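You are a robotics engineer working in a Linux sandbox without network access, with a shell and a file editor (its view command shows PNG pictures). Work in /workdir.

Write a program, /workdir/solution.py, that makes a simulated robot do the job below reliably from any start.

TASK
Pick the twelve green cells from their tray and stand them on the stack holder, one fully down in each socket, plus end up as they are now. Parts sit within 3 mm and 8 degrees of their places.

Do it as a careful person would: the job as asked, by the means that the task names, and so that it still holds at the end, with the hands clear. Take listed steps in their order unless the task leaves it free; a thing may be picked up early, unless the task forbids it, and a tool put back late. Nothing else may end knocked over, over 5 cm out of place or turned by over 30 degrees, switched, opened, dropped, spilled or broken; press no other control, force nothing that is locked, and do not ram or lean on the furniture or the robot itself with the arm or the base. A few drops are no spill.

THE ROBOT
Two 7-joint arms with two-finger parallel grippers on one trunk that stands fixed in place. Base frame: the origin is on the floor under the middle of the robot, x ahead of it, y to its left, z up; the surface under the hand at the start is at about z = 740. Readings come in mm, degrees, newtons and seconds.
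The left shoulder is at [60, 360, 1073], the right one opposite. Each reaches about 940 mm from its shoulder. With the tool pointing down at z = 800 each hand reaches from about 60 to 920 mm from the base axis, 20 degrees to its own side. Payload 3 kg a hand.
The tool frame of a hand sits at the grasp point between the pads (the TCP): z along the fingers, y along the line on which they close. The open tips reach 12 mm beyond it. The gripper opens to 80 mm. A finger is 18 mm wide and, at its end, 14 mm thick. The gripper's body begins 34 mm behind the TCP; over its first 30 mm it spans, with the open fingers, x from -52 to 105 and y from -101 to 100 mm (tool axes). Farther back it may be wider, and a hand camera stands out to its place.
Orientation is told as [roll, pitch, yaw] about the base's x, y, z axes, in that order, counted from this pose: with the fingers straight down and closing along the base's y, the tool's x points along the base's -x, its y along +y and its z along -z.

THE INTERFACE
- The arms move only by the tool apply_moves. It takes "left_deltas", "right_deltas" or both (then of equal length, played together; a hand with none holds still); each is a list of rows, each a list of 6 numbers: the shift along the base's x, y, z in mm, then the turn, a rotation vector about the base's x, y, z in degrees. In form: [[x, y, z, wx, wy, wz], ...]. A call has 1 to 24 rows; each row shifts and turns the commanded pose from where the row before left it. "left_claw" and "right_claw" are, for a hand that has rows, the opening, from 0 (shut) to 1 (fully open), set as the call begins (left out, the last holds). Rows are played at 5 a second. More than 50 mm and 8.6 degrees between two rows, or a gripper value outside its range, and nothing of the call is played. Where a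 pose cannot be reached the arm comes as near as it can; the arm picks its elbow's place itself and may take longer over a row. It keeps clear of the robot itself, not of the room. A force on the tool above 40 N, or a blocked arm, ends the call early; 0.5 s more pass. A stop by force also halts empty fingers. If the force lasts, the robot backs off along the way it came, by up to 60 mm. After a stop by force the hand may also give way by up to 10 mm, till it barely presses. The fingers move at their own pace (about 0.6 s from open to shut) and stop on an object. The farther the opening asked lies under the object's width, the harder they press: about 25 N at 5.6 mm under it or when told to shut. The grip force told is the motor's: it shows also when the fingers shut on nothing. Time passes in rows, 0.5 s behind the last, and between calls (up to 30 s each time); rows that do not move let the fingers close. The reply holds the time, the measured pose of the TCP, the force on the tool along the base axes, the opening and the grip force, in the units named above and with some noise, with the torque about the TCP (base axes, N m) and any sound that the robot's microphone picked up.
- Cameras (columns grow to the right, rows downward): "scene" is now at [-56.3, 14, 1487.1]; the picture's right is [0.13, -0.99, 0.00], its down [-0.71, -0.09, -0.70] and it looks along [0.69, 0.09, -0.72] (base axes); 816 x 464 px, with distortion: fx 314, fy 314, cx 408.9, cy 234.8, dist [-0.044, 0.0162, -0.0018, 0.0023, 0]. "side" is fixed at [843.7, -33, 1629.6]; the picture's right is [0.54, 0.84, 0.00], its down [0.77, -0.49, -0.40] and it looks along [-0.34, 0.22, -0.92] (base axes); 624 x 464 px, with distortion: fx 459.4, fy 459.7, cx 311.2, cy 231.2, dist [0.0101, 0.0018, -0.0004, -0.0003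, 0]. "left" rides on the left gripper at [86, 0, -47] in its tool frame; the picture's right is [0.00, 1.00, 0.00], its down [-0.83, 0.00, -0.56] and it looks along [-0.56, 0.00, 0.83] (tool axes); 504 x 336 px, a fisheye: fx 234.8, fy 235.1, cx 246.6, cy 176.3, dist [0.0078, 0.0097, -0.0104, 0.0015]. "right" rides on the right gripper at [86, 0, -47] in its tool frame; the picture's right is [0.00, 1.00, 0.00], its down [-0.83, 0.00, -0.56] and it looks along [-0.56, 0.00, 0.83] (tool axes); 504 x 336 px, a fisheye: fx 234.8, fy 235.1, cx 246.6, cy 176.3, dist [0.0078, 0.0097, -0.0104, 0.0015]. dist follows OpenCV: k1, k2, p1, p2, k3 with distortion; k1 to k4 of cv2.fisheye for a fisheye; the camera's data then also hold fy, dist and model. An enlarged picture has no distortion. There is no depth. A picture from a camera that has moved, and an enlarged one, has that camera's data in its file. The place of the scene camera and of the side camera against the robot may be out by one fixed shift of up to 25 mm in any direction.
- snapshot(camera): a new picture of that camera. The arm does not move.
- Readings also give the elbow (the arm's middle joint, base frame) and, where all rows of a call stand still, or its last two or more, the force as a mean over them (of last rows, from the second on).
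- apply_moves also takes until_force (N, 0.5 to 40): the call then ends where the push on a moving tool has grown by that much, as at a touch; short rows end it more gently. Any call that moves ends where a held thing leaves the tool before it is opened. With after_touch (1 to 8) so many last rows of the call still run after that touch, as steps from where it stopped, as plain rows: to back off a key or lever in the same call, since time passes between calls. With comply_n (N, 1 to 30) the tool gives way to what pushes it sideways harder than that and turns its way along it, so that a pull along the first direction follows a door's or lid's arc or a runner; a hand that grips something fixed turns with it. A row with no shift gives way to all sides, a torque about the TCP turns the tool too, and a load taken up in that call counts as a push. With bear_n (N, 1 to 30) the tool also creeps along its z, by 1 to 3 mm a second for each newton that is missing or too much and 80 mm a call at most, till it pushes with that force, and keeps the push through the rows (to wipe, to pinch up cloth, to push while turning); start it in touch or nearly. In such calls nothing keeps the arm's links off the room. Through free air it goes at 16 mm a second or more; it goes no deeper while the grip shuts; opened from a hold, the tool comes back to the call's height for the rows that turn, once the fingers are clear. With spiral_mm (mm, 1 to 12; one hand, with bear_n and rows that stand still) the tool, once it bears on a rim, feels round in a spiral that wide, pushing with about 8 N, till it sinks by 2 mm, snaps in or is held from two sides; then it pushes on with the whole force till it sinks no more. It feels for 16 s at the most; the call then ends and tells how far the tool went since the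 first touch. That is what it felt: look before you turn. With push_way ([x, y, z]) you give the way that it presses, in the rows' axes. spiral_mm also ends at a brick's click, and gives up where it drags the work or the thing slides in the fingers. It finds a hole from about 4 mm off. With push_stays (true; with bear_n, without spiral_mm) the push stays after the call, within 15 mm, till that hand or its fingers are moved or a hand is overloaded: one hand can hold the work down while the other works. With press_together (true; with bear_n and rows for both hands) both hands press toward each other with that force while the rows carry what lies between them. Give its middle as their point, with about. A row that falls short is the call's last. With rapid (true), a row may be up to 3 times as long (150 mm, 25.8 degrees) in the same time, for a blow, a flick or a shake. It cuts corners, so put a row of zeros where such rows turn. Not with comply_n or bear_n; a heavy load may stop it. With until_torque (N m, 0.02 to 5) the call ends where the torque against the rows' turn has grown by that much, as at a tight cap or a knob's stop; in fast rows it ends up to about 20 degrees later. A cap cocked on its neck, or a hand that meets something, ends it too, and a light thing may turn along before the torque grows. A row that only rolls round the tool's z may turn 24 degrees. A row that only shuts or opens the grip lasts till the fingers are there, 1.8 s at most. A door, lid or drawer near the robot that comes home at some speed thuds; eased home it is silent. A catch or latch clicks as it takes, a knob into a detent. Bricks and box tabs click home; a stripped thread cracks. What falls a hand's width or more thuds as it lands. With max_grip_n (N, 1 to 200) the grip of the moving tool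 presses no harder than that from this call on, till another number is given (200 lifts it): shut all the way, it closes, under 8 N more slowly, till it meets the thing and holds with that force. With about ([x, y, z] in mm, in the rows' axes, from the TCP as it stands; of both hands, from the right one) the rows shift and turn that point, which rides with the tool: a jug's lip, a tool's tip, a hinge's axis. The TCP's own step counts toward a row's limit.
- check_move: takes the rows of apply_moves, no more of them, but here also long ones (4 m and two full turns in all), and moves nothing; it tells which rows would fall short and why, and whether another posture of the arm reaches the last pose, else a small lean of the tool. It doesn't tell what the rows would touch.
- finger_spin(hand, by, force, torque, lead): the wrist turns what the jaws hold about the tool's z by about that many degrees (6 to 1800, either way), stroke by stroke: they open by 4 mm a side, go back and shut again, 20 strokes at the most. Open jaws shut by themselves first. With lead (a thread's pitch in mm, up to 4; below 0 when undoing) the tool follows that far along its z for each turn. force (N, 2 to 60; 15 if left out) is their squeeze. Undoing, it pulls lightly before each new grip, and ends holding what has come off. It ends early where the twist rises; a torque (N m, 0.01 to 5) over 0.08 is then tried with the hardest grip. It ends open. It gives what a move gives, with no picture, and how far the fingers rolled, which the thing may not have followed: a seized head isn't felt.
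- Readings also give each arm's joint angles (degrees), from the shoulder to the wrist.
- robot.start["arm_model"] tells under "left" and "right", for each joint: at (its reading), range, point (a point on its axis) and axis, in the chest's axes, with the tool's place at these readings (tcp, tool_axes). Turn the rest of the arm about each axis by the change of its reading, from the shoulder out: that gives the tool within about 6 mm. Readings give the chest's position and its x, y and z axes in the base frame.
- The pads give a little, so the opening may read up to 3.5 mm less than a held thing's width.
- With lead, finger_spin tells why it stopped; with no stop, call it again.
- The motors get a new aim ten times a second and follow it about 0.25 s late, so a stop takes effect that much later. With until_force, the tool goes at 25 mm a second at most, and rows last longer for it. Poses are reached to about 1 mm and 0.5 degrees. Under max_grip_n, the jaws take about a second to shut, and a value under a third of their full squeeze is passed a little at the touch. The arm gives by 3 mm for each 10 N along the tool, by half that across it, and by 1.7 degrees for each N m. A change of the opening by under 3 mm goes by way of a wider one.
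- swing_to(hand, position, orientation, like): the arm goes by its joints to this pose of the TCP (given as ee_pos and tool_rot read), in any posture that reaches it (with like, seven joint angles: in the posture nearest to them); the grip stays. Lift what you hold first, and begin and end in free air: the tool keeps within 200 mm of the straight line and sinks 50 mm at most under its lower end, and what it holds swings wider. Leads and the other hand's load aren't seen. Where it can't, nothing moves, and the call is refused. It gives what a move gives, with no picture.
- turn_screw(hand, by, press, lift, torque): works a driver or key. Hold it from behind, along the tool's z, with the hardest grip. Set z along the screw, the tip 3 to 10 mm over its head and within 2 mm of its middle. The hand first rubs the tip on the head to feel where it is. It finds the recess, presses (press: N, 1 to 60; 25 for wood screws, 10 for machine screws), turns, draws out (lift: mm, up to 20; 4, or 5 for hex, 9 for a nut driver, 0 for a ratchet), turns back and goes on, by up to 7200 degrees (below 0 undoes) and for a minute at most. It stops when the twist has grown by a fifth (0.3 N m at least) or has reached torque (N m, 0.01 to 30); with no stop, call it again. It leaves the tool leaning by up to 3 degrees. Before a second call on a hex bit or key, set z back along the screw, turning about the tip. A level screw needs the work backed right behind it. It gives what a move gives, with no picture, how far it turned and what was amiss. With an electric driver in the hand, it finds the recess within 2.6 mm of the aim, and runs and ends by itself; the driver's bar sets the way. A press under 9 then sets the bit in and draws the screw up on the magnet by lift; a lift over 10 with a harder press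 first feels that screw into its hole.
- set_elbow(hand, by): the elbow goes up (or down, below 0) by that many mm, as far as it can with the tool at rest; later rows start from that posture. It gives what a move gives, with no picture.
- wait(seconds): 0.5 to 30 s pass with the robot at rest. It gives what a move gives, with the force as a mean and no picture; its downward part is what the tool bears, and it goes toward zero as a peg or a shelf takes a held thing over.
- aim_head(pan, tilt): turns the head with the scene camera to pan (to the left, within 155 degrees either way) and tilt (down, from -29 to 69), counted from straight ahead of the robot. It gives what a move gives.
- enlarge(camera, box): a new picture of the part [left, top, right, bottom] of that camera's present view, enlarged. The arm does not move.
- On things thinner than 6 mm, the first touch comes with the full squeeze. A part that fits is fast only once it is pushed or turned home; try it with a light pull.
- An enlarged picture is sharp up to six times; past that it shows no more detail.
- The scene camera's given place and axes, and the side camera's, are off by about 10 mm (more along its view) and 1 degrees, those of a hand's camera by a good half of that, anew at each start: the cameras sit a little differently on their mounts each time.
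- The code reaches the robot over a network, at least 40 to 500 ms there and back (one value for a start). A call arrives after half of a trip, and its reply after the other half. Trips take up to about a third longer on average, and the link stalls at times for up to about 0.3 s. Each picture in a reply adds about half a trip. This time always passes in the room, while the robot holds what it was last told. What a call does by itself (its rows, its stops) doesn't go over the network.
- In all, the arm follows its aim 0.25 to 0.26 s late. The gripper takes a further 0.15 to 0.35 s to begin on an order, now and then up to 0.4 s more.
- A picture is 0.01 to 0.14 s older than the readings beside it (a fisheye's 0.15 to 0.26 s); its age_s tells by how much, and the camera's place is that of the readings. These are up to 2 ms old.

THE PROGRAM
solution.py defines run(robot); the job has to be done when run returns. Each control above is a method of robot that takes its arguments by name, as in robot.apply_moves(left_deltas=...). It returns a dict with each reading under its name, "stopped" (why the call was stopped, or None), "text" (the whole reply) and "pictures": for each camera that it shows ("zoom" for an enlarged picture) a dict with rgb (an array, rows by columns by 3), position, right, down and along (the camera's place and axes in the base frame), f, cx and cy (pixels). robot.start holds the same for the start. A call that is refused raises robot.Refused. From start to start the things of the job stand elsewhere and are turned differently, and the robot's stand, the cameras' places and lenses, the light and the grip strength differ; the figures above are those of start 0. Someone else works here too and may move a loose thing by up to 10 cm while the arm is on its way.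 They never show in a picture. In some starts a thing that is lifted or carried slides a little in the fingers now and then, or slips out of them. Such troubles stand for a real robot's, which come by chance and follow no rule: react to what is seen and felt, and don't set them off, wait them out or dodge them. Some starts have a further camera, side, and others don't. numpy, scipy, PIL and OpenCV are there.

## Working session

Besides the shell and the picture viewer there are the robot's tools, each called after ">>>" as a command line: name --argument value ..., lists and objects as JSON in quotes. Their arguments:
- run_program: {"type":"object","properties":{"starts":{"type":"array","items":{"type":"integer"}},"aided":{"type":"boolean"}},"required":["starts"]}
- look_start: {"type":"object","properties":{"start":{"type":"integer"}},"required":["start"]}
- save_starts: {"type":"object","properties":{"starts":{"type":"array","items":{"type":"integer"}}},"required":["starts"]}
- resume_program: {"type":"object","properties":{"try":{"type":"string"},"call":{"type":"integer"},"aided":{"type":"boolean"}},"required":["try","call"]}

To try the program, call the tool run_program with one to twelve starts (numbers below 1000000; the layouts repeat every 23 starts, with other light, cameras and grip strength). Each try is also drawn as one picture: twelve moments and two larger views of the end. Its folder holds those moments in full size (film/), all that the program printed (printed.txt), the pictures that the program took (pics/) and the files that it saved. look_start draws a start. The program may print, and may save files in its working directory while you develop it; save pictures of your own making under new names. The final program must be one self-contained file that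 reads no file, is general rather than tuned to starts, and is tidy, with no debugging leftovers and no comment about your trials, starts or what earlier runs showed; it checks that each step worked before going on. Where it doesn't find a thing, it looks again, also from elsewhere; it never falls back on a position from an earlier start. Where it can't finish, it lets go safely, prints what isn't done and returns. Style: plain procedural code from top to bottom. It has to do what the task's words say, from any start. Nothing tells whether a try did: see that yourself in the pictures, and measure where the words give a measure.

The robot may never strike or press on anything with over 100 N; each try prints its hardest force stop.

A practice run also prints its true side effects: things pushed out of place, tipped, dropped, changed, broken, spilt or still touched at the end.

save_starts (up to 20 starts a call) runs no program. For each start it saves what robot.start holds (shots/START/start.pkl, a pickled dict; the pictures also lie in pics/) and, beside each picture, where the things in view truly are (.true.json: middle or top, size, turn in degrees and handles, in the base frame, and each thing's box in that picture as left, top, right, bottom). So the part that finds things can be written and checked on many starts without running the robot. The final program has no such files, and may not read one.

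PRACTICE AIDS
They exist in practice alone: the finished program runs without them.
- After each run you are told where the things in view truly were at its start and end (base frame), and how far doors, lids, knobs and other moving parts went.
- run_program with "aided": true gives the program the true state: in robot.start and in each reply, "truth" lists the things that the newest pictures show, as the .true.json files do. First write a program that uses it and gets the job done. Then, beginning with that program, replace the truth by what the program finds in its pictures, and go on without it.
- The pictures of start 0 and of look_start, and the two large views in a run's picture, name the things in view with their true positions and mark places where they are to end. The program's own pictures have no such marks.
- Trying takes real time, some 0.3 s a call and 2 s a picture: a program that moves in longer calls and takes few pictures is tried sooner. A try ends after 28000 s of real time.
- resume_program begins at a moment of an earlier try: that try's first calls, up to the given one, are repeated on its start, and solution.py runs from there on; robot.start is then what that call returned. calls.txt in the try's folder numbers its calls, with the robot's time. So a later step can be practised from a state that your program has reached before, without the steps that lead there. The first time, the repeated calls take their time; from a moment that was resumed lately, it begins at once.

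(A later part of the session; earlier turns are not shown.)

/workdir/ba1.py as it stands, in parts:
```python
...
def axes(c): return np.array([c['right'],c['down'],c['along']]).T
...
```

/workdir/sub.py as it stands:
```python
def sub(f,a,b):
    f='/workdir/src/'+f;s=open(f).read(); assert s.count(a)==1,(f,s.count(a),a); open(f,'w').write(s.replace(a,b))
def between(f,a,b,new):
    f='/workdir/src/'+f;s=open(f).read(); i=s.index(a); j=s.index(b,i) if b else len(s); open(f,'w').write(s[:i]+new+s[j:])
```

>>> run_program --starts '[66,69,70,71,72,73,74,75,77,78,79,80]' --aided true

```text
start 66: the program ran to its end; ended at 861 s after 487 calls; force stops 0; side effects: none; picture: runs/020_start66/film.png
truly, at the start (base frame, mm): battery cell middle [885.0, -128.0, 772.0], turned -123.0 degrees; battery cell middle [453.0, -20.0, 772.0], turned -94.0 degrees; battery cell middle [565.0, 78.0, 772.0], turned 69.0 degrees; battery cell middle [771.0, 151.0, 772.0], turned 57.0 degrees; battery cell middle [542.0, -166.0, 772.0], turned 161.0 degrees; battery cell middle [553.0, -205.0, 772.0], turned 3.0 degrees; battery cell middle [543.0, 131.0, 772.0], turned 88.0 degrees; battery cell middle [597.0, 140.0, 772.0], turned -82.0 degrees; battery cell middle [736.0, 72.0, 776.0], turned -153.0 degrees; battery cell middle [606.0, -184.0, 772.0], turned 93.0 degrees; battery cell middle [808.0, -84.0, 772.0], turned -169.0 degrees; battery cell middle [781.0, -130.0, 772.0], turned -174.0 degrees; suction cup middle [718.0, -419.0, 770.0], turned -90.0 degrees; suction cup middle [718.0, -520.0, 830.0], turned -90.0 degrees; cell tray middle [688.0, -9.0, 752.0], turned -90.0 degrees; suction cup middle [718.0, -541.0, 830.0], turned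 -90.0 degrees
truly, at the end (base frame, mm): battery cell middle [706.0, -183.0, 788.0], turned -137.0 degrees; battery cell middle [688.0, -214.0, 788.0], turned -95.0 degrees; battery cell middle [688.0, -193.0, 788.0], turned 68.0 degrees; battery cell middle [670.0, -183.0, 788.0], turned 75.0 degrees; battery cell middle [670.0, -204.0, 788.0], turned 158.0 degrees; battery cell middle [670.0, -224.0, 788.0], turned 45.0 degrees; battery cell middle [706.0, -244.0, 788.0], turned 92.0 degrees; battery cell middle [706.0, -224.0, 788.0], turned -84.0 degrees; battery cell middle [688.0, -234.0, 788.0], turned -119.0 degrees; battery cell middle [670.0, -245.0, 788.0], turned 95.0 degrees; battery cell middle [706.0, -203.0, 788.0], turned 12.0 degrees; battery cell middle [688.0, -255.0, 788.0], turned -4.0 degrees; retaining plate middle [718.0, -579.0, 838.0], turned -90.0 degrees; suction cup middle [718.0, -541.0, 830.0], turned -90.0 degrees; suction cup middle [718.0, -520.0, 830.0], turned -90.0 degrees; suction cup middle [718.0, -419.0, 770.0], turned -90.0 degrees
calls 488 real s 991 cpu 50

start 69: the program ran to its end; ended at 899 s after 554 calls; force stops 0; side effects: none; picture: runs/020_start69/film.png
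truly, at the start (base frame, mm): battery cell middle [514.0, 320.0, 772.0], turned -100.0 degrees; battery cell middle [863.0, 185.0, 772.0], turned -160.0 degrees; battery cell middle [719.0, 307.0, 772.0], turned -44.0 degrees; battery cell middle [722.0, 342.0, 772.0], turned 77.0 degrees; battery cell middle [536.0, 129.0, 772.0], turned 111.0 degrees; battery cell middle [449.0, 160.0, 772.0], turned -19.0 degrees; battery cell middle [789.0, 40.0, 772.0], turned -140.0 degrees; battery cell middle [431.0, 105.0, 772.0], turned -47.0 degrees; battery cell middle [550.0, -13.0, 772.0], turned 119.0 degrees; battery cell middle [919.0, 150.0, 772.0], turned 111.0 degrees; battery cell middle [498.0, 209.0, 772.0], turned -67.0 degrees; battery cell middle [597.0, 38.0, 772.0], turned -97.0 degrees; suction cup middle [718.0, -320.0, 830.0], turned -90.0 degrees; suction cup middle [718.0, -341.0, 830.0], turned -90.0 degrees; suction cup middle [718.0, -219.0, 770.0], turned -90.0 degrees; retaining plate middle [718.0, -379.0, 838.0], turned -90.0 degrees
truly, at the end (base frame, mm): battery cell middle [706.0, 17.0, 788.0], turned -110.0 degrees; battery cell middle [670.0, -24.0, 788.0], turned 37.0 degrees; battery cell middle [706.0, -4.0, 788.0], turned -50.0 degrees; battery cell middle [688.0, -14.0, 788.0], turned 36.0 degrees; battery cell middle [688.0, -34.0, 788.0], turned 115.0 degrees; battery cell middle [706.0, -24.0, 788.0], turned 117.0 degrees; battery cell middle [670.0, 17.0, 788.0], turned 76.0 degrees; battery cell middle [688.0, 7.0, 788.0], turned -43.0 degrees; battery cell middle [670.0, -44.0, 788.0], turned 123.0 degrees; battery cell middle [688.0, -55.0, 788.0], turned 170.0 degrees; battery cell middle [706.0, -44.0, 788.0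], turned -70.0 degrees; battery cell middle [670.0, -4.0, 788.0], turned -99.0 degrees; suction cup middle [718.0, -437.0, 830.0], turned -90.0 degrees; torn suction cup middle [718.0, -417.0, 830.0], turned -90.0 degrees; retaining plate middle [718.0, -379.0, 838.0], turned -90.0 degrees; scrap tray middle [718.0, -569.0, 757.0], turned -90.0 degrees
calls 555 real s 1073 cpu 62

start 70: the program ran to its end; ended at 596 s after 362 calls; force stops 0; side effects: none; picture: runs/020_start70/film.png
truly, at the start (base frame, mm): battery cell middle [734.0, 125.0, 772.0], turned 92.0 degrees; battery cell middle [517.0, -113.0, 772.0], turned 67.0 degrees; battery cell middle [725.0, -173.0, 772.0], turned -58.0 degrees; battery cell middle [855.0, -238.0, 772.0], turned -65.0 degrees; battery cell middle [684.0, 89.0, 772.0], turned 66.0 degrees; battery cell middle [581.0, -321.0, 772.0], turned 50.0 degrees; battery cell middle [592.0, -221.0, 772.0], turned 90.0 degrees; battery cell middle [500.0, -157.0, 772.0], turned -6.0 degrees; battery cell middle [880.0, -70.0, 772.0], turned 78.0 degrees; battery cell middle [536.0, -172.0, 772.0], turned -173.0 degrees; battery cell middle [633.0, -13.0, 772.0], turned -167.0 degrees; battery cell middle [839.0, -99.0, 772.0], turned 27.0 degrees; suction cup middle [768.0, -469.0, 770.0], turned -90.0 degrees
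truly, at the end (base frame, mm): battery cell middle [756.0, -294.0, 788.0], turned 86.0 degrees; battery cell middle [738.0, -284.0, 788.0], turned 67.0 degrees; battery cell middle [720.0, -295.0, 788.0], turned -54.0 degrees; battery cell middle [756.0, -273.0, 788.0], turned 116.0 degrees; battery cell middle [738.0, -243.0, 788.0], turned 72.0 degrees; battery cell middle [720.0, -253.0, 788.0], turned 46.0 degrees; battery cell middle [720.0, -274.0, 788.0], turned 78.0 degrees; battery cell middle [738.0, -304.0, 788.0], turned -30.0 degrees; battery cell middle [756.0, -233.0, 788.0], turned 86.0 degrees; battery cell middle [720.0, -233.0, 788.0], turned -177.0 degrees; battery cell middle [738.0, -263.0, 788.0], turned -169.0 degrees; battery cell middle [756.0, -253.0, 788.0], turned -131.0 degrees; suction cup middle [768.0, -570.0, 830.0], turned -90.0 degrees; suction cup middle [768.0, -591.0, 830.0], turned -90.0 degrees; retaining plate middle [768.0, -629.0, 838.0], turned -90.0 degrees; torn suction cup middle [768.0, -667.0, 830.0], turned -90.0 degrees
calls 363 real s 713 cpu 31

start 71: the program ran to its end; ended at 941 s after 509 calls; force stops 0; side effects: none; picture: runs/020_start71/film.png
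truly, at the start (base frame, mm): battery cell middle [460.0, -42.0, 772.0], turned -96.0 degrees; battery cell middle [506.0, -19.0, 772.0], turned 4.0 degrees; battery cell middle [500.0, 155.0, 772.0], turned 111.0 degrees; battery cell middle [809.0, -159.0, 772.0], turned -47.0 degrees; battery cell middle [525.0, 27.0, 772.0], turned 63.0 degrees; battery cell middle [792.0, 172.0, 772.0], turned 19.0 degrees; battery cell middle [497.0, -102.0, 772.0], turned 129.0 degrees; battery cell middle [673.0, 121.0, 776.0], turned 165.0 degrees; battery cell middle [800.0, 97.0, 772.0], turned 126.0 degrees; battery cell middle [541.0, -114.0, 772.0], turned 13.0 degrees; battery cell middle [798.0, -81.0, 772.0], turned 95.0 degrees; battery cell middle [486.0, 85.0, 772.0], turned -150.0 degrees; cell tray middle [688.0, 41.0, 752.0], turned -90.0 degrees; suction cup middle [718.0, -470.0, 830.0], turned -90.0 degrees; suction cup middle [718.0, -369.0, 770.0], turned -90.0 degrees; suction cup middle [718.0, -491.0, 830.0], turned -90.0 degrees
truly, at the end (base frame, mm): battery cell middle [706.0, -194.0, 788.0], turned -95.0 degrees; battery cell middle [688.0, -184.0, 788.0], turned -23.0 degrees; battery cell middle [706.0, -153.0, 788.0], turned 112.0 degrees; battery cell middle [670.0, -194.0, 788.0], turned -52.0 degrees; battery cell middle [688.0, -164.0, 788.0], turned 108.0 degrees; battery cell middle [706.0, -133.0, 788.0], turned 8.0 degrees; battery cell middle [688.0, -205.0, 788.0], turned 161.0 degrees; battery cell middle [688.0, -143.0, 788.0], turned 167.0 degrees; battery cell middle [670.0, -174.0, 788.0], turned 147.0 degrees; battery cell middle [670.0, -133.0, 788.0], turned 12.0 degrees; battery cell middle [670.0, -154.0, 788.0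], turned 95.0 degrees; battery cell middle [706.0, -174.0, 788.0], turned -145.0 degrees; retaining plate middle [718.0, -529.0, 838.0], turned -90.0 degrees; torn suction cup middle [718.0, -567.0, 830.0], turned -90.0 degrees; suction cup middle [718.0, -587.0, 830.0], turned -90.0 degrees; suction cup middle [718.0, -491.0, 830.0], turned -90.0 degrees
calls 510 real s 1068 cpu 59

start 72: the program ran to its end; ended at 24 s after 13 calls; force stops 0; side effects: none; picture: runs/020_start72/film.png
truly, at the start (base frame, mm): battery cell middle [454.0, -28.0, 772.0], turned 82.0 degrees; battery cell middle [507.0, -29.0, 772.0], turned -148.0 degrees; battery cell middle [759.0, 178.0, 772.0], turned 51.0 degrees; battery cell middle [892.0, -68.0, 772.0], turned -17.0 degrees; battery cell middle [562.0, 171.0, 772.0], turned -123.0 degrees; battery cell middle [495.0, 59.0, 772.0], turned -91.0 degrees; battery cell middle [598.0, -227.0, 772.0], turned 28.0 degrees; battery cell middle [810.0, 88.0, 772.0], turned 129.0 degrees; battery cell middle [531.0, -185.0, 772.0], turned 104.0 degrees; battery cell middle [590.0, -184.0, 772.0], turned 125.0 degrees; battery cell middle [480.0, -122.0, 772.0], turned -89.0 degrees; battery cell middle [637.0, -134.0, 772.0], turned 50.0 degrees; suction cup middle [718.0, -520.0, 830.0], turned -90.0 degrees; suction cup middle [718.0, -541.0, 830.0], turned -90.0 degrees; retaining plate middle [718.0, -579.0, 838.0], turned -90.0 degrees; suction cup middle [718.0, -419.0, 770.0], turned -90.0 degrees
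truly, at the end (base frame, mm): battery cell middle [454.0, -28.0, 772.0], turned 82.0 degrees; battery cell middle [507.0, -29.0, 772.0], turned -148.0 degrees; battery cell middle [759.0, 178.0, 772.0], turned 51.0 degrees; battery cell middle [892.0, -68.0, 772.0], turned -17.0 degrees; battery cell middle [562.0, 171.0, 772.0], turned -123.0 degrees; battery cell middle [495.0, 59.0, 772.0], turned -91.0 degrees; battery cell middle [598.0, -227.0, 772.0], turned 28.0 degrees; battery cell middle [810.0, 88.0, 772.0], turned 129.0 degrees; battery cell middle [531.0, -185.0, 772.0], turned 104.0 degrees; battery cell middle [590.0, -184.0, 772.0], turned 125.0 degrees; battery cell middle [480.0, -122.0, 772.0], turned -89.0 degrees; battery cell middle [637.0, -134.0, 772.0], turned 50.0 degrees; suction cup middle [718.0, -419.0, 770.0], turned -90.0 degrees; cell tray middle [688.0, -9.0, 752.0], turned -90.0 degrees; suction cup middle [718.0, -520.0, 830.0], turned -90.0 degrees; suction cup middle [718.0, -541.0, 830.0], turned -90.0 degrees
solution.py:780: RuntimeWarning: invalid value encountered in arccos
  print("calibrated", hand, len(views), mount[0].round(2), holder.round(2), round(agreeing, 2), [(round(float(v.score), 2), round(float(np.degrees(np.arccos(-v.axes[2, 2]))))) for v in views])  # DEV
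Traceback (most recent call last):
  File "solution.py", line 1374, in run
    (globals().get("experiment") or _run)(r)
    ~~~~~~~~~~~~~~~~~~~~~~~~~~~~~~~~~~~~~^^^
  File "solution.py", line 1332, in run
    if find_holder(job):
       ~~~~~~~~~~~^^^^^
  File "solution.py", line 754, in find_holder
    if calibrate(job, job.inserter, False):
       ~~~~~~~~~^^^^^^^^^^^^^^^^^^^^^^^^^^
  File "solution.py", line 780, in calibrate
    print("calibrated", hand, len(views), mount[0].round(2), holder.round(2), round(agreeing, 2), [(round(float(v.score), 2), round(float(np.degrees(np.arccos(-v.axes[2, 2]))))) for v in views])  # DEV
                                                                                                                              ~~~~~^^^^^^^^^^^^^^^^^^^^^^^^^^^^^^^^^^^^^^^^^^^^^
ValueError: cannot convert float NaN to integer

calls 14 real s 37 cpu 4

start 73: the program ran to its end; ended at 561 s after 348 calls; force stops 0; side effects: none; picture: runs/020_start73/film.png
truly, at the start (base frame, mm): battery cell middle [469.0, -13.0, 772.0], turned 28.0 degrees; battery cell middle [548.0, -83.0, 772.0], turned 138.0 degrees; battery cell middle [901.0, 128.0, 772.0], turned -159.0 degrees; battery cell middle [876.0, -56.0, 772.0], turned 33.0 degrees; battery cell middle [514.0, 86.0, 772.0], turned -108.0 degrees; battery cell middle [597.0, -40.0, 772.0], turned 158.0 degrees; battery cell middle [474.0, 142.0, 772.0], turned -45.0 degrees; battery cell middle [805.0, -142.0, 772.0], turned -72.0 degrees; battery cell middle [567.0, 51.0, 772.0], turned -115.0 degrees; battery cell middle [593.0, 178.0, 772.0], turned -34.0 degrees; battery cell middle [468.0, 104.0, 772.0], turned 88.0 degrees; battery cell middle [746.0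, 238.0, 772.0], turned 122.0 degrees; cell tray middle [688.0, 91.0, 752.0], turned -90.0 degrees; suction cup middle [718.0, -319.0, 770.0], turned -90.0 degrees; suction cup middle [718.0, -420.0, 830.0], turned -90.0 degrees; suction cup middle [718.0, -441.0, 830.0], turned -90.0 degrees
truly, at the end (base frame, mm): battery cell middle [688.0, -113.0, 788.0], turned 30.0 degrees; battery cell middle [670.0, -83.0, 788.0], turned 136.0 degrees; battery cell middle [670.0, -103.0, 788.0], turned -102.0 degrees; battery cell middle [706.0, -83.0, 788.0], turned 43.0 degrees; battery cell middle [688.0, -134.0, 788.0], turned -113.0 degrees; battery cell middle [670.0, -144.0, 788.0], turned 156.0 degrees; battery cell middle [706.0, -124.0, 788.0], turned -46.0 degrees; battery cell middle [670.0, -124.0, 788.0], turned -68.0 degrees; battery cell middle [688.0, -155.0, 788.0], turned -114.0 degrees; battery cell middle [688.0, -93.0, 788.0], turned -29.0 degrees; battery cell middle [706.0, -144.0, 788.0], turned 30.0 degrees; battery cell middle [706.0, -103.0, 788.0], turned 115.0 degrees; suction cup middle [718.0, -537.0, 830.0], turned -90.0 degrees; torn suction cup middle [718.0, -517.0, 830.0], turned -90.0 degrees; retaining plate middle [718.0, -479.0, 838.0], turned -90.0 degrees; suction cup middle [718.0, -441.0, 830.0], turned -90.0 degrees
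calls 349 real s 674 cpu 31

start 74: the program ran to its end; ended at 744 s after 390 calls; force stops 0; side effects: none; picture: runs/020_start74/film.png
truly, at the start (base frame, mm): battery cell middle [467.0, 45.0, 772.0], turned -42.0 degrees; battery cell middle [580.0, -32.0, 772.0], turned 119.0 degrees; battery cell middle [445.0, 91.0, 772.0], turned 164.0 degrees; battery cell middle [552.0, 119.0, 772.0], turned -118.0 degrees; battery cell middle [872.0, 61.0, 772.0], turned 82.0 degrees; battery cell middle [797.0, -2.0, 772.0], turned 135.0 degrees; battery cell middle [573.0, 231.0, 772.0], turned -44.0 degrees; battery cell middle [625.0, -31.0, 772.0], turned 65.0 degrees; battery cell middle [587.0, -70.0, 772.0], turned 83.0 degrees; battery cell middle [767.0, 278.0, 772.0], turned -133.0 degrees; battery cell middle [549.0, 190.0, 772.0], turned 177.0 degrees; battery cell middle [823.0, -95.0, 772.0], turned 108.0 degrees; suction cup middle [718.0, -319.0, 770.0], turned -90.0 degrees; suction cup middle [718.0, -420.0, 830.0], turned -90.0 degrees; suction cup middle [718.0, -441.0, 830.0], turned -90.0 degrees; retaining plate middle [718.0, -479.0, 838.0], turned -90.0 degrees
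truly, at the end (base frame, mm): battery cell middle [688.0, -113.0, 788.0], turned -115.0 degrees; battery cell middle [670.0, -124.0, 788.0], turned 167.0 degrees; battery cell middle [688.0, -93.0, 788.0], turned 164.0 degrees; battery cell middle [688.0, -134.0, 788.0], turned -122.0 degrees; battery cell middle [670.0, -83.0, 788.0], turned 131.0 degrees; battery cell middle [706.0, -83.0, 788.0], turned -76.0 degrees; battery cell middle [706.0, -124.0, 788.0], turned -42.0 degrees; battery cell middle [670.0, -145.0, 788.0], turned 65.0 degrees; battery cell middle [670.0, -103.0, 788.0], turned 85.0 degrees; battery cell middle [688.0, -155.0, 788.0], turned -159.0 degrees; battery cell middle [706.0, -145.0, 788.0], turned 158.0 degrees; battery cell middle [706.0, -103.0, 788.0], turned -61.0 degrees; suction cup middle [718.0, -537.0, 830.0], turned -90.0 degrees; torn suction cup middle [718.0, -517.0, 830.0], turned -90.0 degrees; retaining plate middle [718.0, -479.0, 838.0], turned -90.0 degrees; suction cup middle [718.0, -441.0, 830.0], turned -90.0 degrees
calls 391 real s 801 cpu 38

start 75: the program ran to its end; ended at 600 s after 350 calls; force stops 0; side effects: none; picture: runs/020_start75/film.png
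truly, at the start (base frame, mm): battery cell middle [861.0, -3.0, 772.0], turned -70.0 degrees; battery cell middle [726.0, 123.0, 772.0], turned -90.0 degrees; battery cell middle [467.0, 9.0, 772.0], turned 86.0 degrees; battery cell middle [561.0, 50.0, 772.0], turned -27.0 degrees; battery cell middle [572.0, -232.0, 772.0], turned -59.0 degrees; battery cell middle [500.0, -203.0, 772.0], turned -100.0 degrees; battery cell middle [810.0, 4.0, 772.0], turned -116.0 degrees; battery cell middle [803.0, -88.0, 772.0], turned -60.0 degrees; battery cell middle [546.0, -126.0, 772.0], turned -133.0 degrees; battery cell middle [667.0, 134.0, 772.0], turned 150.0 degrees; battery cell middle [817.0, -178.0, 772.0], turned -38.0 degrees; battery cell middle [555.0, 129.0, 772.0], turned 37.0 degrees; cell tray middle [688.0, -9.0, 752.0], turned -90.0 degrees; suction cup middle [718.0, -419.0, 770.0], turned -90.0 degrees; suction cup middle [718.0, -520.0, 830.0], turned -90.0 degrees; suction cup middle [718.0, -541.0, 830.0], turned -90.0 degrees
truly, at the end (base frame, mm): battery cell middle [706.0, -183.0, 788.0], turned -74.0 degrees; battery cell middle [688.0, -234.0, 788.0], turned -60.0 degrees; battery cell middle [688.0, -193.0, 788.0], turned 85.0 degrees; battery cell middle [688.0, -214.0, 788.0], turned -27.0 degrees; battery cell middle [670.0, -244.0, 788.0], turned -64.0 degrees; battery cell middle [670.0, -183.0, 788.0], turned -100.0 degrees; battery cell middle [688.0, -255.0, 788.0], turned -138.0 degrees; battery cell middle [706.0, -204.0, 788.0], turned -61.0 degrees; battery cell middle [670.0, -203.0, 788.0], turned -130.0 degrees; battery cell middle [706.0, -245.0, 788.0], turned 148.0 degrees; battery cell middle [670.0, -224.0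, 788.0], turned -43.0 degrees; battery cell middle [706.0, -224.0, 788.0], turned 30.0 degrees; retaining plate middle [718.0, -579.0, 838.0], turned -90.0 degrees; suction cup middle [718.0, -541.0, 830.0], turned -90.0 degrees; suction cup middle [718.0, -520.0, 830.0], turned -90.0 degrees; torn suction cup middle [718.0, -617.0, 830.0], turned -90.0 degrees
calls 351 real s 689 cpu 33

start 77: the program ran to its end; ended at 620 s after 374 calls; force stops 0; side effects: none; picture: runs/020_start77/film.png
truly, at the start (base frame, mm): battery cell middle [531.0, -70.0, 772.0], turned 41.0 degrees; battery cell middle [812.0, 56.0, 772.0], turned 112.0 degrees; battery cell middle [541.0, 205.0, 772.0], turned 177.0 degrees; battery cell middle [531.0, 73.0, 772.0], turned -126.0 degrees; battery cell middle [549.0, -22.0, 772.0], turned -9.0 degrees; battery cell middle [774.0, 274.0, 772.0], turned -73.0 degrees; battery cell middle [762.0, 323.0, 772.0], turned 121.0 degrees; battery cell middle [825.0, 139.0, 772.0], turned 103.0 degrees; battery cell middle [915.0, 103.0, 772.0], turned -132.0 degrees; battery cell middle [497.0, 8.0, 772.0], turned 5.0 degrees; battery cell middle [496.0, 134.0, 772.0], turned -92.0 degrees; battery cell middle [704.0, 126.0, 776.0], turned 25.0 degrees; cell tray middle [688.0, 141.0, 752.0], turned -90.0 degrees; suction cup middle [718.0, -370.0, 830.0], turned -90.0 degrees; suction cup middle [718.0, -269.0, 770.0], turned -90.0 degrees; suction cup middle [718.0, -391.0, 830.0], turned -90.0 degrees
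truly, at the end (base frame, mm): battery cell middle [670.0, -33.0, 788.0], turned 41.0 degrees; battery cell middle [670.0, -53.0, 788.0], turned 134.0 degrees; battery cell middle [706.0, -74.0, 788.0], turned 177.0 degrees; battery cell middle [688.0, -64.0, 788.0], turned -128.0 degrees; battery cell middle [670.0, -74.0, 788.0], turned -32.0 degrees; battery cell middle [706.0, -53.0, 788.0], turned -90.0 degrees; battery cell middle [706.0, -33.0, 788.0], turned 114.0 degrees; battery cell middle [688.0, -43.0, 788.0], turned 85.0 degrees; battery cell middle [688.0, -105.0, 788.0], turned -73.0 degrees; battery cell middle [688.0, -84.0, 788.0], turned 5.0 degrees; battery cell middle [706.0, -94.0, 788.0], turned -90.0 degrees; battery cell middle [670.0, -94.0, 788.0], turned 52.0 degrees; suction cup middle [718.0, -487.0, 830.0], turned -90.0 degrees; torn suction cup middle [718.0, -467.0, 830.0], turned -90.0 degrees; retaining plate middle [718.0, -429.0, 838.0], turned -90.0 degrees; suction cup middle [718.0, -391.0, 830.0], turned -90.0 degrees
calls 375 real s 732 cpu 32

start 78: the program ran to its end; ended at 602 s after 357 calls; force stops 0; side effects: none; picture: runs/020_start78/film.png
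truly, at the start (base frame, mm): battery cell middle [516.0, -208.0, 772.0], turned -151.0 degrees; battery cell middle [809.0, 69.0, 772.0], turned 83.0 degrees; battery cell middle [696.0, -132.0, 772.0], turned 128.0 degrees; battery cell middle [776.0, -169.0, 772.0], turned -109.0 degrees; battery cell middle [851.0, -3.0, 772.0], turned -44.0 degrees; battery cell middle [691.0, 156.0, 772.0], turned -1.0 degrees; battery cell middle [638.0, 173.0, 772.0], turned -176.0 degrees; battery cell middle [479.0, -114.0, 772.0], turned 72.0 degrees; battery cell middle [525.0, 109.0, 772.0], turned 92.0 degrees; battery cell middle [499.0, 52.0, 772.0], turned 70.0 degrees; battery cell middle [519.0, -168.0, 772.0], turned -26.0 degrees; battery cell middle [775.0, 143.0, 772.0], turned -169.0 degrees; suction cup middle [718.0, -520.0, 830.0], turned -90.0 degrees; suction cup middle [718.0, -419.0, 770.0], turned -90.0 degrees; suction cup middle [718.0, -541.0, 830.0], turned -90.0 degrees; retaining plate middle [718.0, -579.0, 838.0], turned -90.0 degrees
truly, at the end (base frame, mm): battery cell middle [670.0, -203.0, 788.0], turned 151.0 degrees; battery cell middle [688.0, -255.0, 788.0], turned -74.0 degrees; battery cell middle [670.0, -244.0, 788.0], turned 129.0 degrees; battery cell middle [670.0, -224.0, 788.0], turned -102.0 degrees; battery cell middle [706.0, -183.0, 788.0], turned -49.0 degrees; battery cell middle [706.0, -203.0, 788.0], turned -4.0 degrees; battery cell middle [706.0, -244.0, 788.0], turned -175.0 degrees; battery cell middle [688.0, -234.0, 788.0], turned 72.0 degrees; battery cell middle [688.0, -193.0, 788.0], turned 97.0 degrees; battery cell middle [688.0, -214.0, 788.0], turned 67.0 degrees; battery cell middle [670.0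, -183.0, 788.0], turned -30.0 degrees; battery cell middle [706.0, -224.0, 788.0], turned -169.0 degrees; retaining plate middle [718.0, -579.0, 838.0], turned -90.0 degrees; suction cup middle [718.0, -541.0, 830.0], turned -90.0 degrees; suction cup middle [718.0, -520.0, 830.0], turned -90.0 degrees; torn suction cup middle [718.0, -617.0, 830.0], turned -90.0 degrees
calls 358 real s 705 cpu 32

start 79: the program ran to its end; ended at 845 s after 449 calls; force stops 0; side effects: none; picture: runs/020_start79/film.png
truly, at the start (base frame, mm): battery cell middle [889.0, 180.0, 772.0], turned -60.0 degrees; battery cell middle [843.0, 277.0, 772.0], turned 81.0 degrees; battery cell middle [808.0, -131.0, 772.0], turned -82.0 degrees; battery cell middle [472.0, 115.0, 772.0], turned 144.0 degrees; battery cell middle [532.0, 124.0, 772.0], turned -41.0 degrees; battery cell middle [463.0, -74.0, 772.0], turned 163.0 degrees; battery cell middle [548.0, -136.0, 772.0], turned -178.0 degrees; battery cell middle [522.0, -51.0, 772.0], turned -117.0 degrees; battery cell middle [849.0, 43.0, 772.0], turned 136.0 degrees; battery cell middle [533.0, 209.0, 772.0], turned -165.0 degrees; battery cell middle [488.0, 20.0, 772.0], turned 115.0 degrees; battery cell middle [531.0, 30.0, 772.0], turned -178.0 degrees; suction cup middle [718.0, -319.0, 770.0], turned -90.0 degrees; suction cup middle [718.0, -420.0, 830.0], turned -90.0 degrees; suction cup middle [718.0, -441.0, 830.0], turned -90.0 degrees; retaining plate middle [718.0, -479.0, 838.0], turned -90.0 degrees
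truly, at the end (base frame, mm): battery cell middle [706.0, -124.0, 788.0], turned -72.0 degrees; battery cell middle [706.0, -82.0, 788.0], turned 66.0 degrees; battery cell middle [670.0, -145.0, 788.0], turned -79.0 degrees; battery cell middle [706.0, -144.0, 788.0], turned 145.0 degrees; battery cell middle [688.0, -93.0, 788.0], turned -37.0 degrees; battery cell middle [688.0, -134.0, 788.0], turned 168.0 degrees; battery cell middle [670.0, -123.0, 788.0], turned 178.0 degrees; battery cell middle [670.0, -83.0, 788.0], turned -118.0 degrees; battery cell middle [670.0, -103.0, 788.0], turned 155.0 degrees; battery cell middle [706.0, -103.0, 788.0], turned -165.0 degrees; battery cell middle [688.0, -113.0, 788.0], turned -34.0 degrees; battery cell middle [688.0, -155.0, 788.0], turned -177.0 degrees; suction cup middle [718.0, -537.0, 830.0], turned -90.0 degrees; torn suction cup middle [718.0, -517.0, 830.0], turned -90.0 degrees; retaining plate middle [718.0, -479.0, 838.0], turned -90.0 degrees; suction cup middle [718.0, -441.0, 830.0], turned -90.0 degrees
calls 450 real s 962 cpu 50

start 80: the program ran to its end; ended at 671 s after 382 calls; force stops 0; side effects: none; picture: runs/020_start80/film.png
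truly, at the start (base frame, mm): battery cell middle [912.0, -240.0, 772.0], turned -68.0 degrees; battery cell middle [743.0, 97.0, 772.0], turned -159.0 degrees; battery cell middle [789.0, 29.0, 772.0], turned -50.0 degrees; battery cell middle [845.0, -137.0, 772.0], turned 169.0 degrees; battery cell middle [491.0, -43.0, 772.0], turned 31.0 degrees; battery cell middle [489.0, -217.0, 772.0], turned -141.0 degrees; battery cell middle [549.0, -170.0, 772.0], turned -150.0 degrees; battery cell middle [686.0, 106.0, 772.0], turned 156.0 degrees; battery cell middle [518.0, -93.0, 772.0], turned 54.0 degrees; battery cell middle [645.0, -184.0, 772.0], turned -45.0 degrees; battery cell middle [837.0, -182.0, 772.0], turned -123.0 degrees; battery cell middle [565.0, -248.0, 772.0], turned 83.0 degrees; cell tray middle [688.0, -59.0, 752.0], turned -90.0 degrees
truly, at the end (base frame, mm): battery cell middle [706.0, -233.0, 788.0], turned -76.0 degrees; battery cell middle [688.0, -264.0, 788.0], turned -127.0 degrees; battery cell middle [706.0, -294.0, 788.0], turned -63.0 degrees; battery cell middle [706.0, -253.0, 788.0], turned -11.0 degrees; battery cell middle [688.0, -284.0, 788.0], turned 35.0 degrees; battery cell middle [670.0, -233.0, 788.0], turned -139.0 degrees; battery cell middle [670.0, -253.0, 788.0], turned -152.0 degrees; battery cell middle [688.0, -243.0, 788.0], turned 154.0 degrees; battery cell middle [688.0, -305.0, 788.0], turned 46.0 degrees; battery cell middle [670.0, -294.0, 788.0], turned -42.0 degrees; battery cell middle [706.0, -274.0, 788.0], turned 27.0 degrees; battery cell middle [670.0, -274.0, 788.0], turned 80.0 degrees; suction cup middle [718.0, -570.0, 830.0], turned -90.0 degrees; suction cup middle [718.0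, -591.0, 830.0], turned -90.0 degrees; retaining plate middle [718.0, -629.0, 838.0], turned -90.0 degrees; torn suction cup middle [718.0, -667.0, 830.0], turned -90.0 degrees
calls 383 real s 786 cpu 30
```

```bash
cd /workdir && python3 - <<'E'
exec(open('/workdir/sub.py').read())
sub('h_look.py',', [(round(float(v.score), 2), round(float(np.degrees(np.arccos(-v.axes[2, 2]))))) for v in views])  # DEV',', np.round([v.score for v in views], 2))  # DEV')
E
grep -h "calibrated right" runs/020_*/dev.txt | cut -c1-90; cat rep.py; python3 rep.py 020 14
```

```text
#15 calibrated right 7 [ 83.97   0.01 -40.83] [ 687.95 -218.78  770.1    -0.14] 0.97 [(0.8
#13 calibrated right 6 [ 91.36   0.35 -59.82] [688.08 -18.97 769.96   0.04] 0.95 [(0.87, 0
#13 calibrated right 6 [ 84.09  -3.57 -45.51] [ 738.18 -268.6   769.49    0.13] 0.98 [(0.8
#13 calibrated right 6 [ 80.18   4.37 -43.88] [ 688.15 -168.86  770.14    0.33] 0.99 [(0.8
#13 calibrated right 6 [ 82.85  -1.94 -50.31] [ 688.08 -118.68  770.11    0.11] 0.99 [(0.8
#13 calibrated right 6 [ 89.26  -0.11 -49.63] [ 688.02 -118.66  769.93    0.  ] 0.98 [(0.8
#13 calibrated right 5 [ 82.31   5.74 -48.93] [ 688.06 -218.76  769.58   -0.01] 0.99 [(0.8
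#13 calibrated right 6 [ 93.61  -3.54 -53.26] [688.03 -68.73 770.1   -0.05] 0.99 [(0.87, 0
#15 calibrated right 7 [ 85.29   2.95 -45.76] [ 688.04 -218.67  769.64    0.01] 0.96 [(0.8
#15 calibrated right 7 [ 83.28   1.77 -43.29] [ 688.14 -118.72  769.44    0.18] 0.98 [(0.8
#11 calibrated right 5 [ 94.39   1.45 -58.76] [ 688.06 -268.79  769.87   -0.21] 1.0 [(0.9,
"""short report of runs: python3 rep.py 012 [all]"""
import sys,glob,re,pickle,numpy as np
for d in sorted(glob.glob('/workdir/runs/%s_*'%sys.argv[1]),key=lambda d:int(d.split('start')[1])):
    L=open(d+'/dev.txt').read().split('\n');out=[];k={}
    for l in L:
        w=l.split()
        if len(w)<2: continue
        if w[1]=='socket':
            k[w[2]]=k.get(w[2],0)+1
            if w[-1]=='True' and w[2]!='spiral': continue
        if w[1]=='calibrated' and float(w[-1])>.85: continue
        if w[1]=='seated':
            k['t']=w[-1];k['n']=k.get('n',0)+1
            if int(w[2])==k['n']:continue
            k['n']=int(w[2])
        n=[float(x) for x in re.findall(r'-?\d+\.\d*',l)]
        if w[1]=='take' and n[6]>.65 and max(map(abs,n[3:6]))<2.5 and w[3]!='lay' and n[8]>=0: continue
        if w[1]=='held' and n[-1]>.7 and max(map(abs,n[3:9]))<2.4: continue
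        if w[1]=='put' and abs(n[-1])<2 and w[2]=='stand' and n[4]<50: k['put']=k.get('put',0)+1;continue
        if w[1]=='cells' and w[2]=='12' and w[4]=='0':continue
        if w[1]=='polarity' and abs(n[0]-n[1])>.2:continue
        out.append(re.sub(r'\s+',' ',l).replace('the commanded pose is now the measured one','').replace('stopped in row','row')[:150])
    print('==',d.split('/')[-1],k);print('\n'.join(out[:int(sys.argv[2]) if len(sys.argv)>2 else 16]))Traceback (most recent call last):
  File "/workdir/rep.py", line 11, in <module>
    if w[1]=='calibrated' and float(w[-1])>.85: continue
                              ~~~~~^^^^^^^
ValueError: could not convert string to float: '22)]'
```

```bash
cd /workdir && sed -i "s/if w\[1\]=='calibrated' and float(w\[-1\])>.85: continue/if w[1]=='calibrated' and float(l.split(']')[2].split()[0])>.85 or w[1] in ('spot','Done.'): continue/" rep.py && python3 rep.py 020 22
```

```text
== 020_start66 {'put': 3, 'straight': 9, 't': '855.4', 'n': 12, '1.5': 3}
#51 take left stand [738.3 70.4 805.1] fit [-3.7 1.6 4.7] 0.75 [ 0. 0. -23.] 0.0
#114 [call 114 apply_moves stopped: row 7 (right hand): the held thing left the tool; ]
#114 not done row 7 (right hand): the held thing left the tool;  0.0 [ 759. -148. 908. -0. -0. 6.]
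#118 seated 1 t 219.4
#127 study [ 777.3 -157.6 749.3] [-0.15 -0.99 -0. ] 0.96 [array([0.33, 0.29, 0.35]), array([-0.01, 0.01, 0.04])]
#131 take right lay [ 772.5 -189.7 749.1] fit [-0.1 0.1 0.3] 0.95 [ 0. 0. 81.] 0.0
#141 put lay [ 540. -380. 749.1] [-0. 0. 63.] off by [-0.6 -0.2 0.1]
#152 study [ 539.8 -380.5 749.6] [-0.46 -0.89 0.01] 1.0 [array([0.29, 0.31, 0.31], dtype=float32), array([ 0.01, -0. , 0. ], dtype=float32)]
#156 take right stand [ 524.9 -409.4 750.1] fit [-0.1 0. 0. ] 0.97 [ 0. -17. 63.] 0.0
#168 put stand [ 540. -380. 772.6] [ 2. 73. -85.] off by [ 1.8 -1.6 -0.3]
#312 [call 312 apply_moves stopped: row 7 (right hand): the held thing left the tool; ]
#312 not done row 7 (right hand): the held thing left the tool;  0.0 [614. 92. 904. -0. -0. 2.]
#316 seated 8 t 547.5
#408 [call 408 apply_moves stopped: row 7 (right hand): the held thing left the tool; ]
#408 not done row 7 (right hand): the held thing left the tool;  0.0 [ 837. -137. 909. 0. 29. 196.]
#422 study [ 880.1 -168.7 749.2] [-0.11 -0.99 0. ] 0.9 [array([0.25, 0.25, 0.34]), array([-0.01, 0. , 0. ], dtype=float32)]
#427 take right lay [ 876.6 -201. 749.2] fit [-0.2 -0.1 0.2] 0.99 [ 0. 30. 174.] 0.8
#437 put lay [ 500. -200. 749.1] [ 0. 30. 110.] off by [-0.5 -0.5 0.6]
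#449 study [ 500.2 -201.7 749.3] [-0.94 -0.34 0. ] 1.0 [array([0.29, 0.25, 0.66]), array([-0.01, 0.01, -0. ], dtype=float32)]
#453 take right stand [ 469.6 -212.7 749.5] fit [-0.1 0.1 0.2] 1.0 [ 0. -17. 20.] 0.0
#463 put stand [ 480. -200. 772.6] [ 1. 73. 81.] off by [-1.3 -0.6 -0.5]
== 020_start69 {'put': 5, 't': '892.9', 'n': 12, 'straight': 10, '1.5': 1, '2.5': 1}
#76 put stand [560. -80. 772.5] [ 0. 11. 4.] off by [-1.2 0.9 2.4]
#166 [call 166 apply_moves stopped: row 7 (right hand): the held thing left the tool; ]
#166 not done row 7 (right hand): the held thing left the tool;  0.1 [622. 7. 904. -0. 0. -3.]
#170 seated 0 t 302.5
#201 study [598.8 83. 794.1] [ 0.39 0.66 -0.65] 0.18 [array([-0.23, 0.4 , 0.09], dtype=float32), array([0.04, 0.81, 0.45])]
#201 not taken right None
#250 [call 250 apply_moves stopped: row 7 (right hand): the held thing left the tool; ]
#250 not done row 7 (right hand): the held thing left the tool;  0.1 [608. -89. 904. 0. 0. 2.]
#254 seated 3 t 418.2
#341 [call 341 apply_moves stopped: row 13 (right hand): the held thing left the tool; ]
#341 not done row 13 (right hand): the held thing left the tool;  0.0 [689. 8. 905. 0. 0. 0.]
#347 seated 7 t 556.2
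#356 study [392.7 -50. 749.6] [ 0.24 -0.97 0.01] 0.95 [array([0.31, 0.29, 0.25], dtype=float32), array([ 0.01, 0. , -0.02], dtype=float32)]
#360 take right stand [400.5 -81.5 749.8] fit [ 0.1 0. -0.1] 0.95 [ 0. -17. 104.] 0.0
#370 put stand [400. -80. 772.5] [-2. 73. 97.] off by [ 0.8 0.5 -0.9]
#421 [call 421 apply_moves stopped: row 14 (right hand): the held thing left the tool; ]
#421 not done row 14 (right hand): the held thing left the tool;  0.3 [708. -23. 903. 0. -0. 0.]
#425 seated 9 t 679.6
#432 take right insert [650.9 43.6 805. ] fit [ 1.9 -3.4 -0.7] 0.18 [ 0. 0. -16.] 0.2
#435 not taken right None
#435 search 1
#451 study [617.4 42.7 754.3] [ 0.98 -0.03 0.19] 0.98 [array([0.23, 0.23, 0.28], dtype=float32), array([-0.01, -0.02, 0.02])]
== 020_start70 {'put': 4, '1.5': 6, 't': '590.9', 'n': 12, 'straight': 5, '2.5': 1}

== 020_start71 {'put': 3, '1.5': 6, 't': '935.6', 'n': 12, 'straight': 6}
#71 [call 71 apply_moves stopped: row 7 (left hand): the held thing left the tool; ]
#71 not done row 7 (left hand): the held thing left the tool;  0.1 [748. 182. 908. 0. -0. -23.]
#166 [call 166 apply_moves stopped: row 12 (right hand): the held thing left the tool; ]
#166 not done row 12 (right hand): the held thing left the tool;  0.3 [ 691. -205. 905. 0. 1. 0.]
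#172 seated 4 t 315.5
#181 study [574.2 -90.4 750.5] [ 0.15 0.99 -0. ] 1.0 [array([0.39, 0.4 , 0.35], dtype=float32), array([ 0.01, -0. , -0.03])]
#185 take right lay [579. -58.3 750.4] fit [ 0.2 0. -0.5] 0.98 [ 0. 0. 94.] 0.7
#195 put lay [ 520. -180. 749.1] [ 0. -1. 155.] off by [-1.4 -2. 0.6]
#207 study [ 517.7 -182.5 749.8] [-0.92 0.4 0. ] 0.96 [array([0.41, 0.32, 0.39]), array([-0.01, -0.02, -0.02], dtype=float32)]
#211 take right stand [ 488. -169.5 749.9] fit [ 0.1 -0.1 -0.6] 0.96 [ 0. -17. -24.] 0.0
#221 put stand [ 480. -180. 772.6] [ -2. 73. -64.] off by [ 0.1 -1.3 -0.5]
#225 unwound right [ -2. -20. 2. 145. 1. 55. -0.] [ 480.2 -359.6 1039.7 -0.1 -0.1 -0.1] None
#276 [call 276 apply_moves stopped: row 7 (right hand): the held thing left the tool; ]
#276 not done row 7 (right hand): the held thing left the tool;  0.0 [557. -10. 901. -0. 0. -0.]
#280 seated 6 t 513.5
#290 study [525. 77.7 748.9] [ 0.01 1. -0.02] 0.86 [array([0.38, 0.39, 0.38], dtype=float32), array([ 0. , 0.01, -0.02])]
#294 take left lay [525.3 110.2 748.2] fit [-0.2 0.1 0.2] 0.78 [ 0. 15. -90.] 0.6
#305 put lay [ 500. -180. 749.1] [ 0. 15. -108.] off by [ 1. -0.7 0.3]
#317 study [ 502.9 -181.9 749.5] [0.3 0.95 0. ] 1.0 [array([0.34, 0.38, 0.32], dtype=float32), array([ 0.01, -0. , -0.03])]
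#321 take right lay [ 512.7 -151. 749.5] fit [-0.1 -0. -0.2] 0.99 [ 0. 0. 72.] 0.7
#331 put lay [ 500. -180. 749.1] [ 0. -0. 157.] off by [0.4 0.3 0.4]
#360 study [ 500.3 -180.1 749.4] [-0.92 0.39 0. ] 0.98 [array([0.38, 0.3 , 0.37]), array([-0. , 0. , -0.02], dtype=float32)]
== 020_start72 {}
#13 Traceback (most recent call last):
 File "solution.py", line 1374, in run
 (globals().get("experiment") or _run)(r)
 File "solution.py", line 1332, in run
 if find_holder(job):
 File "solution.py", line 754, in find_holder
 if calibrate(job, job.inserter, False):
 File "solution.py", line 780, in calibrate
 print("calibrated", hand, len(views), mount[0].round(2), holder.round(2), round(agreeing, 2), [(round(float(v.score), 2), round(float(np.degrees(np.a
ValueError: cannot convert float NaN to integer
== 020_start73 {'put': 3, 'straight': 11, 't': '555.2', 'n': 12, '1.5': 1}
#99 unwound right [ 2. -20. -2. 145. -1. 55. 0.] [ 480.2 -360.2 1040.4 0.1 0. 0.1] None
#186 [call 186 apply_moves stopped: row 9 (right hand): the held thing left the tool; ]
#186 not done row 9 (right hand): the held thing left the tool;  0.0 [559. -64. 902. -0. 1. 0.]
#190 seated 5 t 317.4
== 020_start74 {'put': 4, 'straight': 12, 't': '737.7', 'n': 12}
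#53 held [ 6. -0. -9.4] change [-0.2 -0.2 -0.2] [-0. 0. -0.] 0.68
#107 [call 107 apply_moves stopped: row 7 (right hand): the held thing left the tool; ]
#107 not done row 7 (right hand): the held thing left the tool;  0.0 [602. -81. 904. -0. 0. -42.]
#111 seated 1 t 229.1
#211 [call 211 apply_moves stopped: row 13 (right hand): the held thing left the tool; ]
#211 not done row 13 (right hand): the held thing left the tool;  0.1 [ 690. -111. 905. 0. 0. 0.]
#215 seated 6 t 408.1
#224 study [ 515.6 -115.4 749.6] [ 0.14 -0.99 0.01] 1.0 [array([0.31, 0.33, 0.31], dtype=float32), array([-0. , 0.02, -0.01])]
#228 take right stand [ 520.2 -147.6 749.8] fit [-0. -0. -0.3] 0.98 [ 0. -17. 98.] 0.0
#238 put stand [ 540. -160. 772.4] [ -0. 73. 107.] off by [ 0. 0.6 -0.7]
== 020_start75 {'put': 4, 'straight': 3, 't': '594.9', 'n': 12, '2.5': 3, '1.5': 6}

== 020_start77 {'put': 6, 'straight': 11, 't': '614.0', 'n': 12, '1.5': 1}
#65 take left stand [705.9 125.4 805.1] fit [-4. 0.8 5.5] 0.71 [ 0. 0. -20.] 0.0
#72 held [ 0.3 -0. -8.2] change [-2.4 0.2 1.1] [-0.3 0.5 0. ] 0.91
== 020_start78 {'put': 4, 'straight': 10, 't': '597.0', 'n': 12, '1.5': 2}

== 020_start79 {'put': 4, 'straight': 7, 't': '839.2', 'n': 12, '1.5': 2, '2.5': 3}
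#82 unwound left [-11. -20. 11. 145. 4. 55. -3.] [ 480. 359.8 1039.2 0.3 0. 0.1] None
#227 [call 227 apply_moves stopped: row 12 (right hand): the held thing left the tool; ]
#227 not done row 12 (right hand): the held thing left the tool;  0.1 [658. -91. 903. -0. 0. 0.]
#233 seated 6 t 439.0
#243 study [515.5 23.9 748.6] [-0.45 0.89 0.01] 1.0 [array([0.35, 0.35, 0.54]), array([ 0.01, 0. , -0.01], dtype=float32)]
#247 take left lay [500.9 52.9 749. ] fit [-0. -0. 0.2] 1.0 [ 0. 0. -63.] 0.0
#257 put lay [500. -40. 748.4] [ -0. -0. -68.] off by [-0.3 0.8 1.1]
#269 study [501.9 -37.6 748.8] [ 0.39 -0.92 -0.03] 0.88 [array([-0. , -0. , 0.01], dtype=float32), array([0.38, 0.38, 0.33])]
#273 take right lay [489.1 -7.8 749.7] fit [-0.2 0.1 0. ] 0.89 [ 0. 0. -67.] 0.0
#285 put lay [500. -40. 748.4] [ 0. -0. -9.] off by [-0.9 0.8 0.6]
#314 study [499.2 -36.8 749.2] [-0.99 0.15 0.01] 0.97 [array([0.41, 0.25, 0.4 ]), array([-0.01, 0. , -0.03], dtype=float32)]
#318 take right stand [467.1 -31.8 749.6] fit [-0. -0. -0.] 0.97 [ 0. -17. -9.] 0.0
#328 put stand [ 520. -120. 771.9] [ 1. 73. 113.] off by [0.6 2.3 0. ]
== 020_start80 {'put': 5, '1.5': 7, 't': '666.0', 'n': 12, 'straight': 3, '2.5': 1, 'spiral': 1}
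#227 held [-0.7 -0. 3.9] change [-0. 0.4 2.4] [0.5 0.2 0. ] 0.9
#253 [call 253 apply_moves stopped: row 3 (right hand): it sank and bears again, or is held from two sides; ]
#253 socket spiral [ 4. -0.6 -13.7 0. 1.5 0. ] deepest -5.2 True
```

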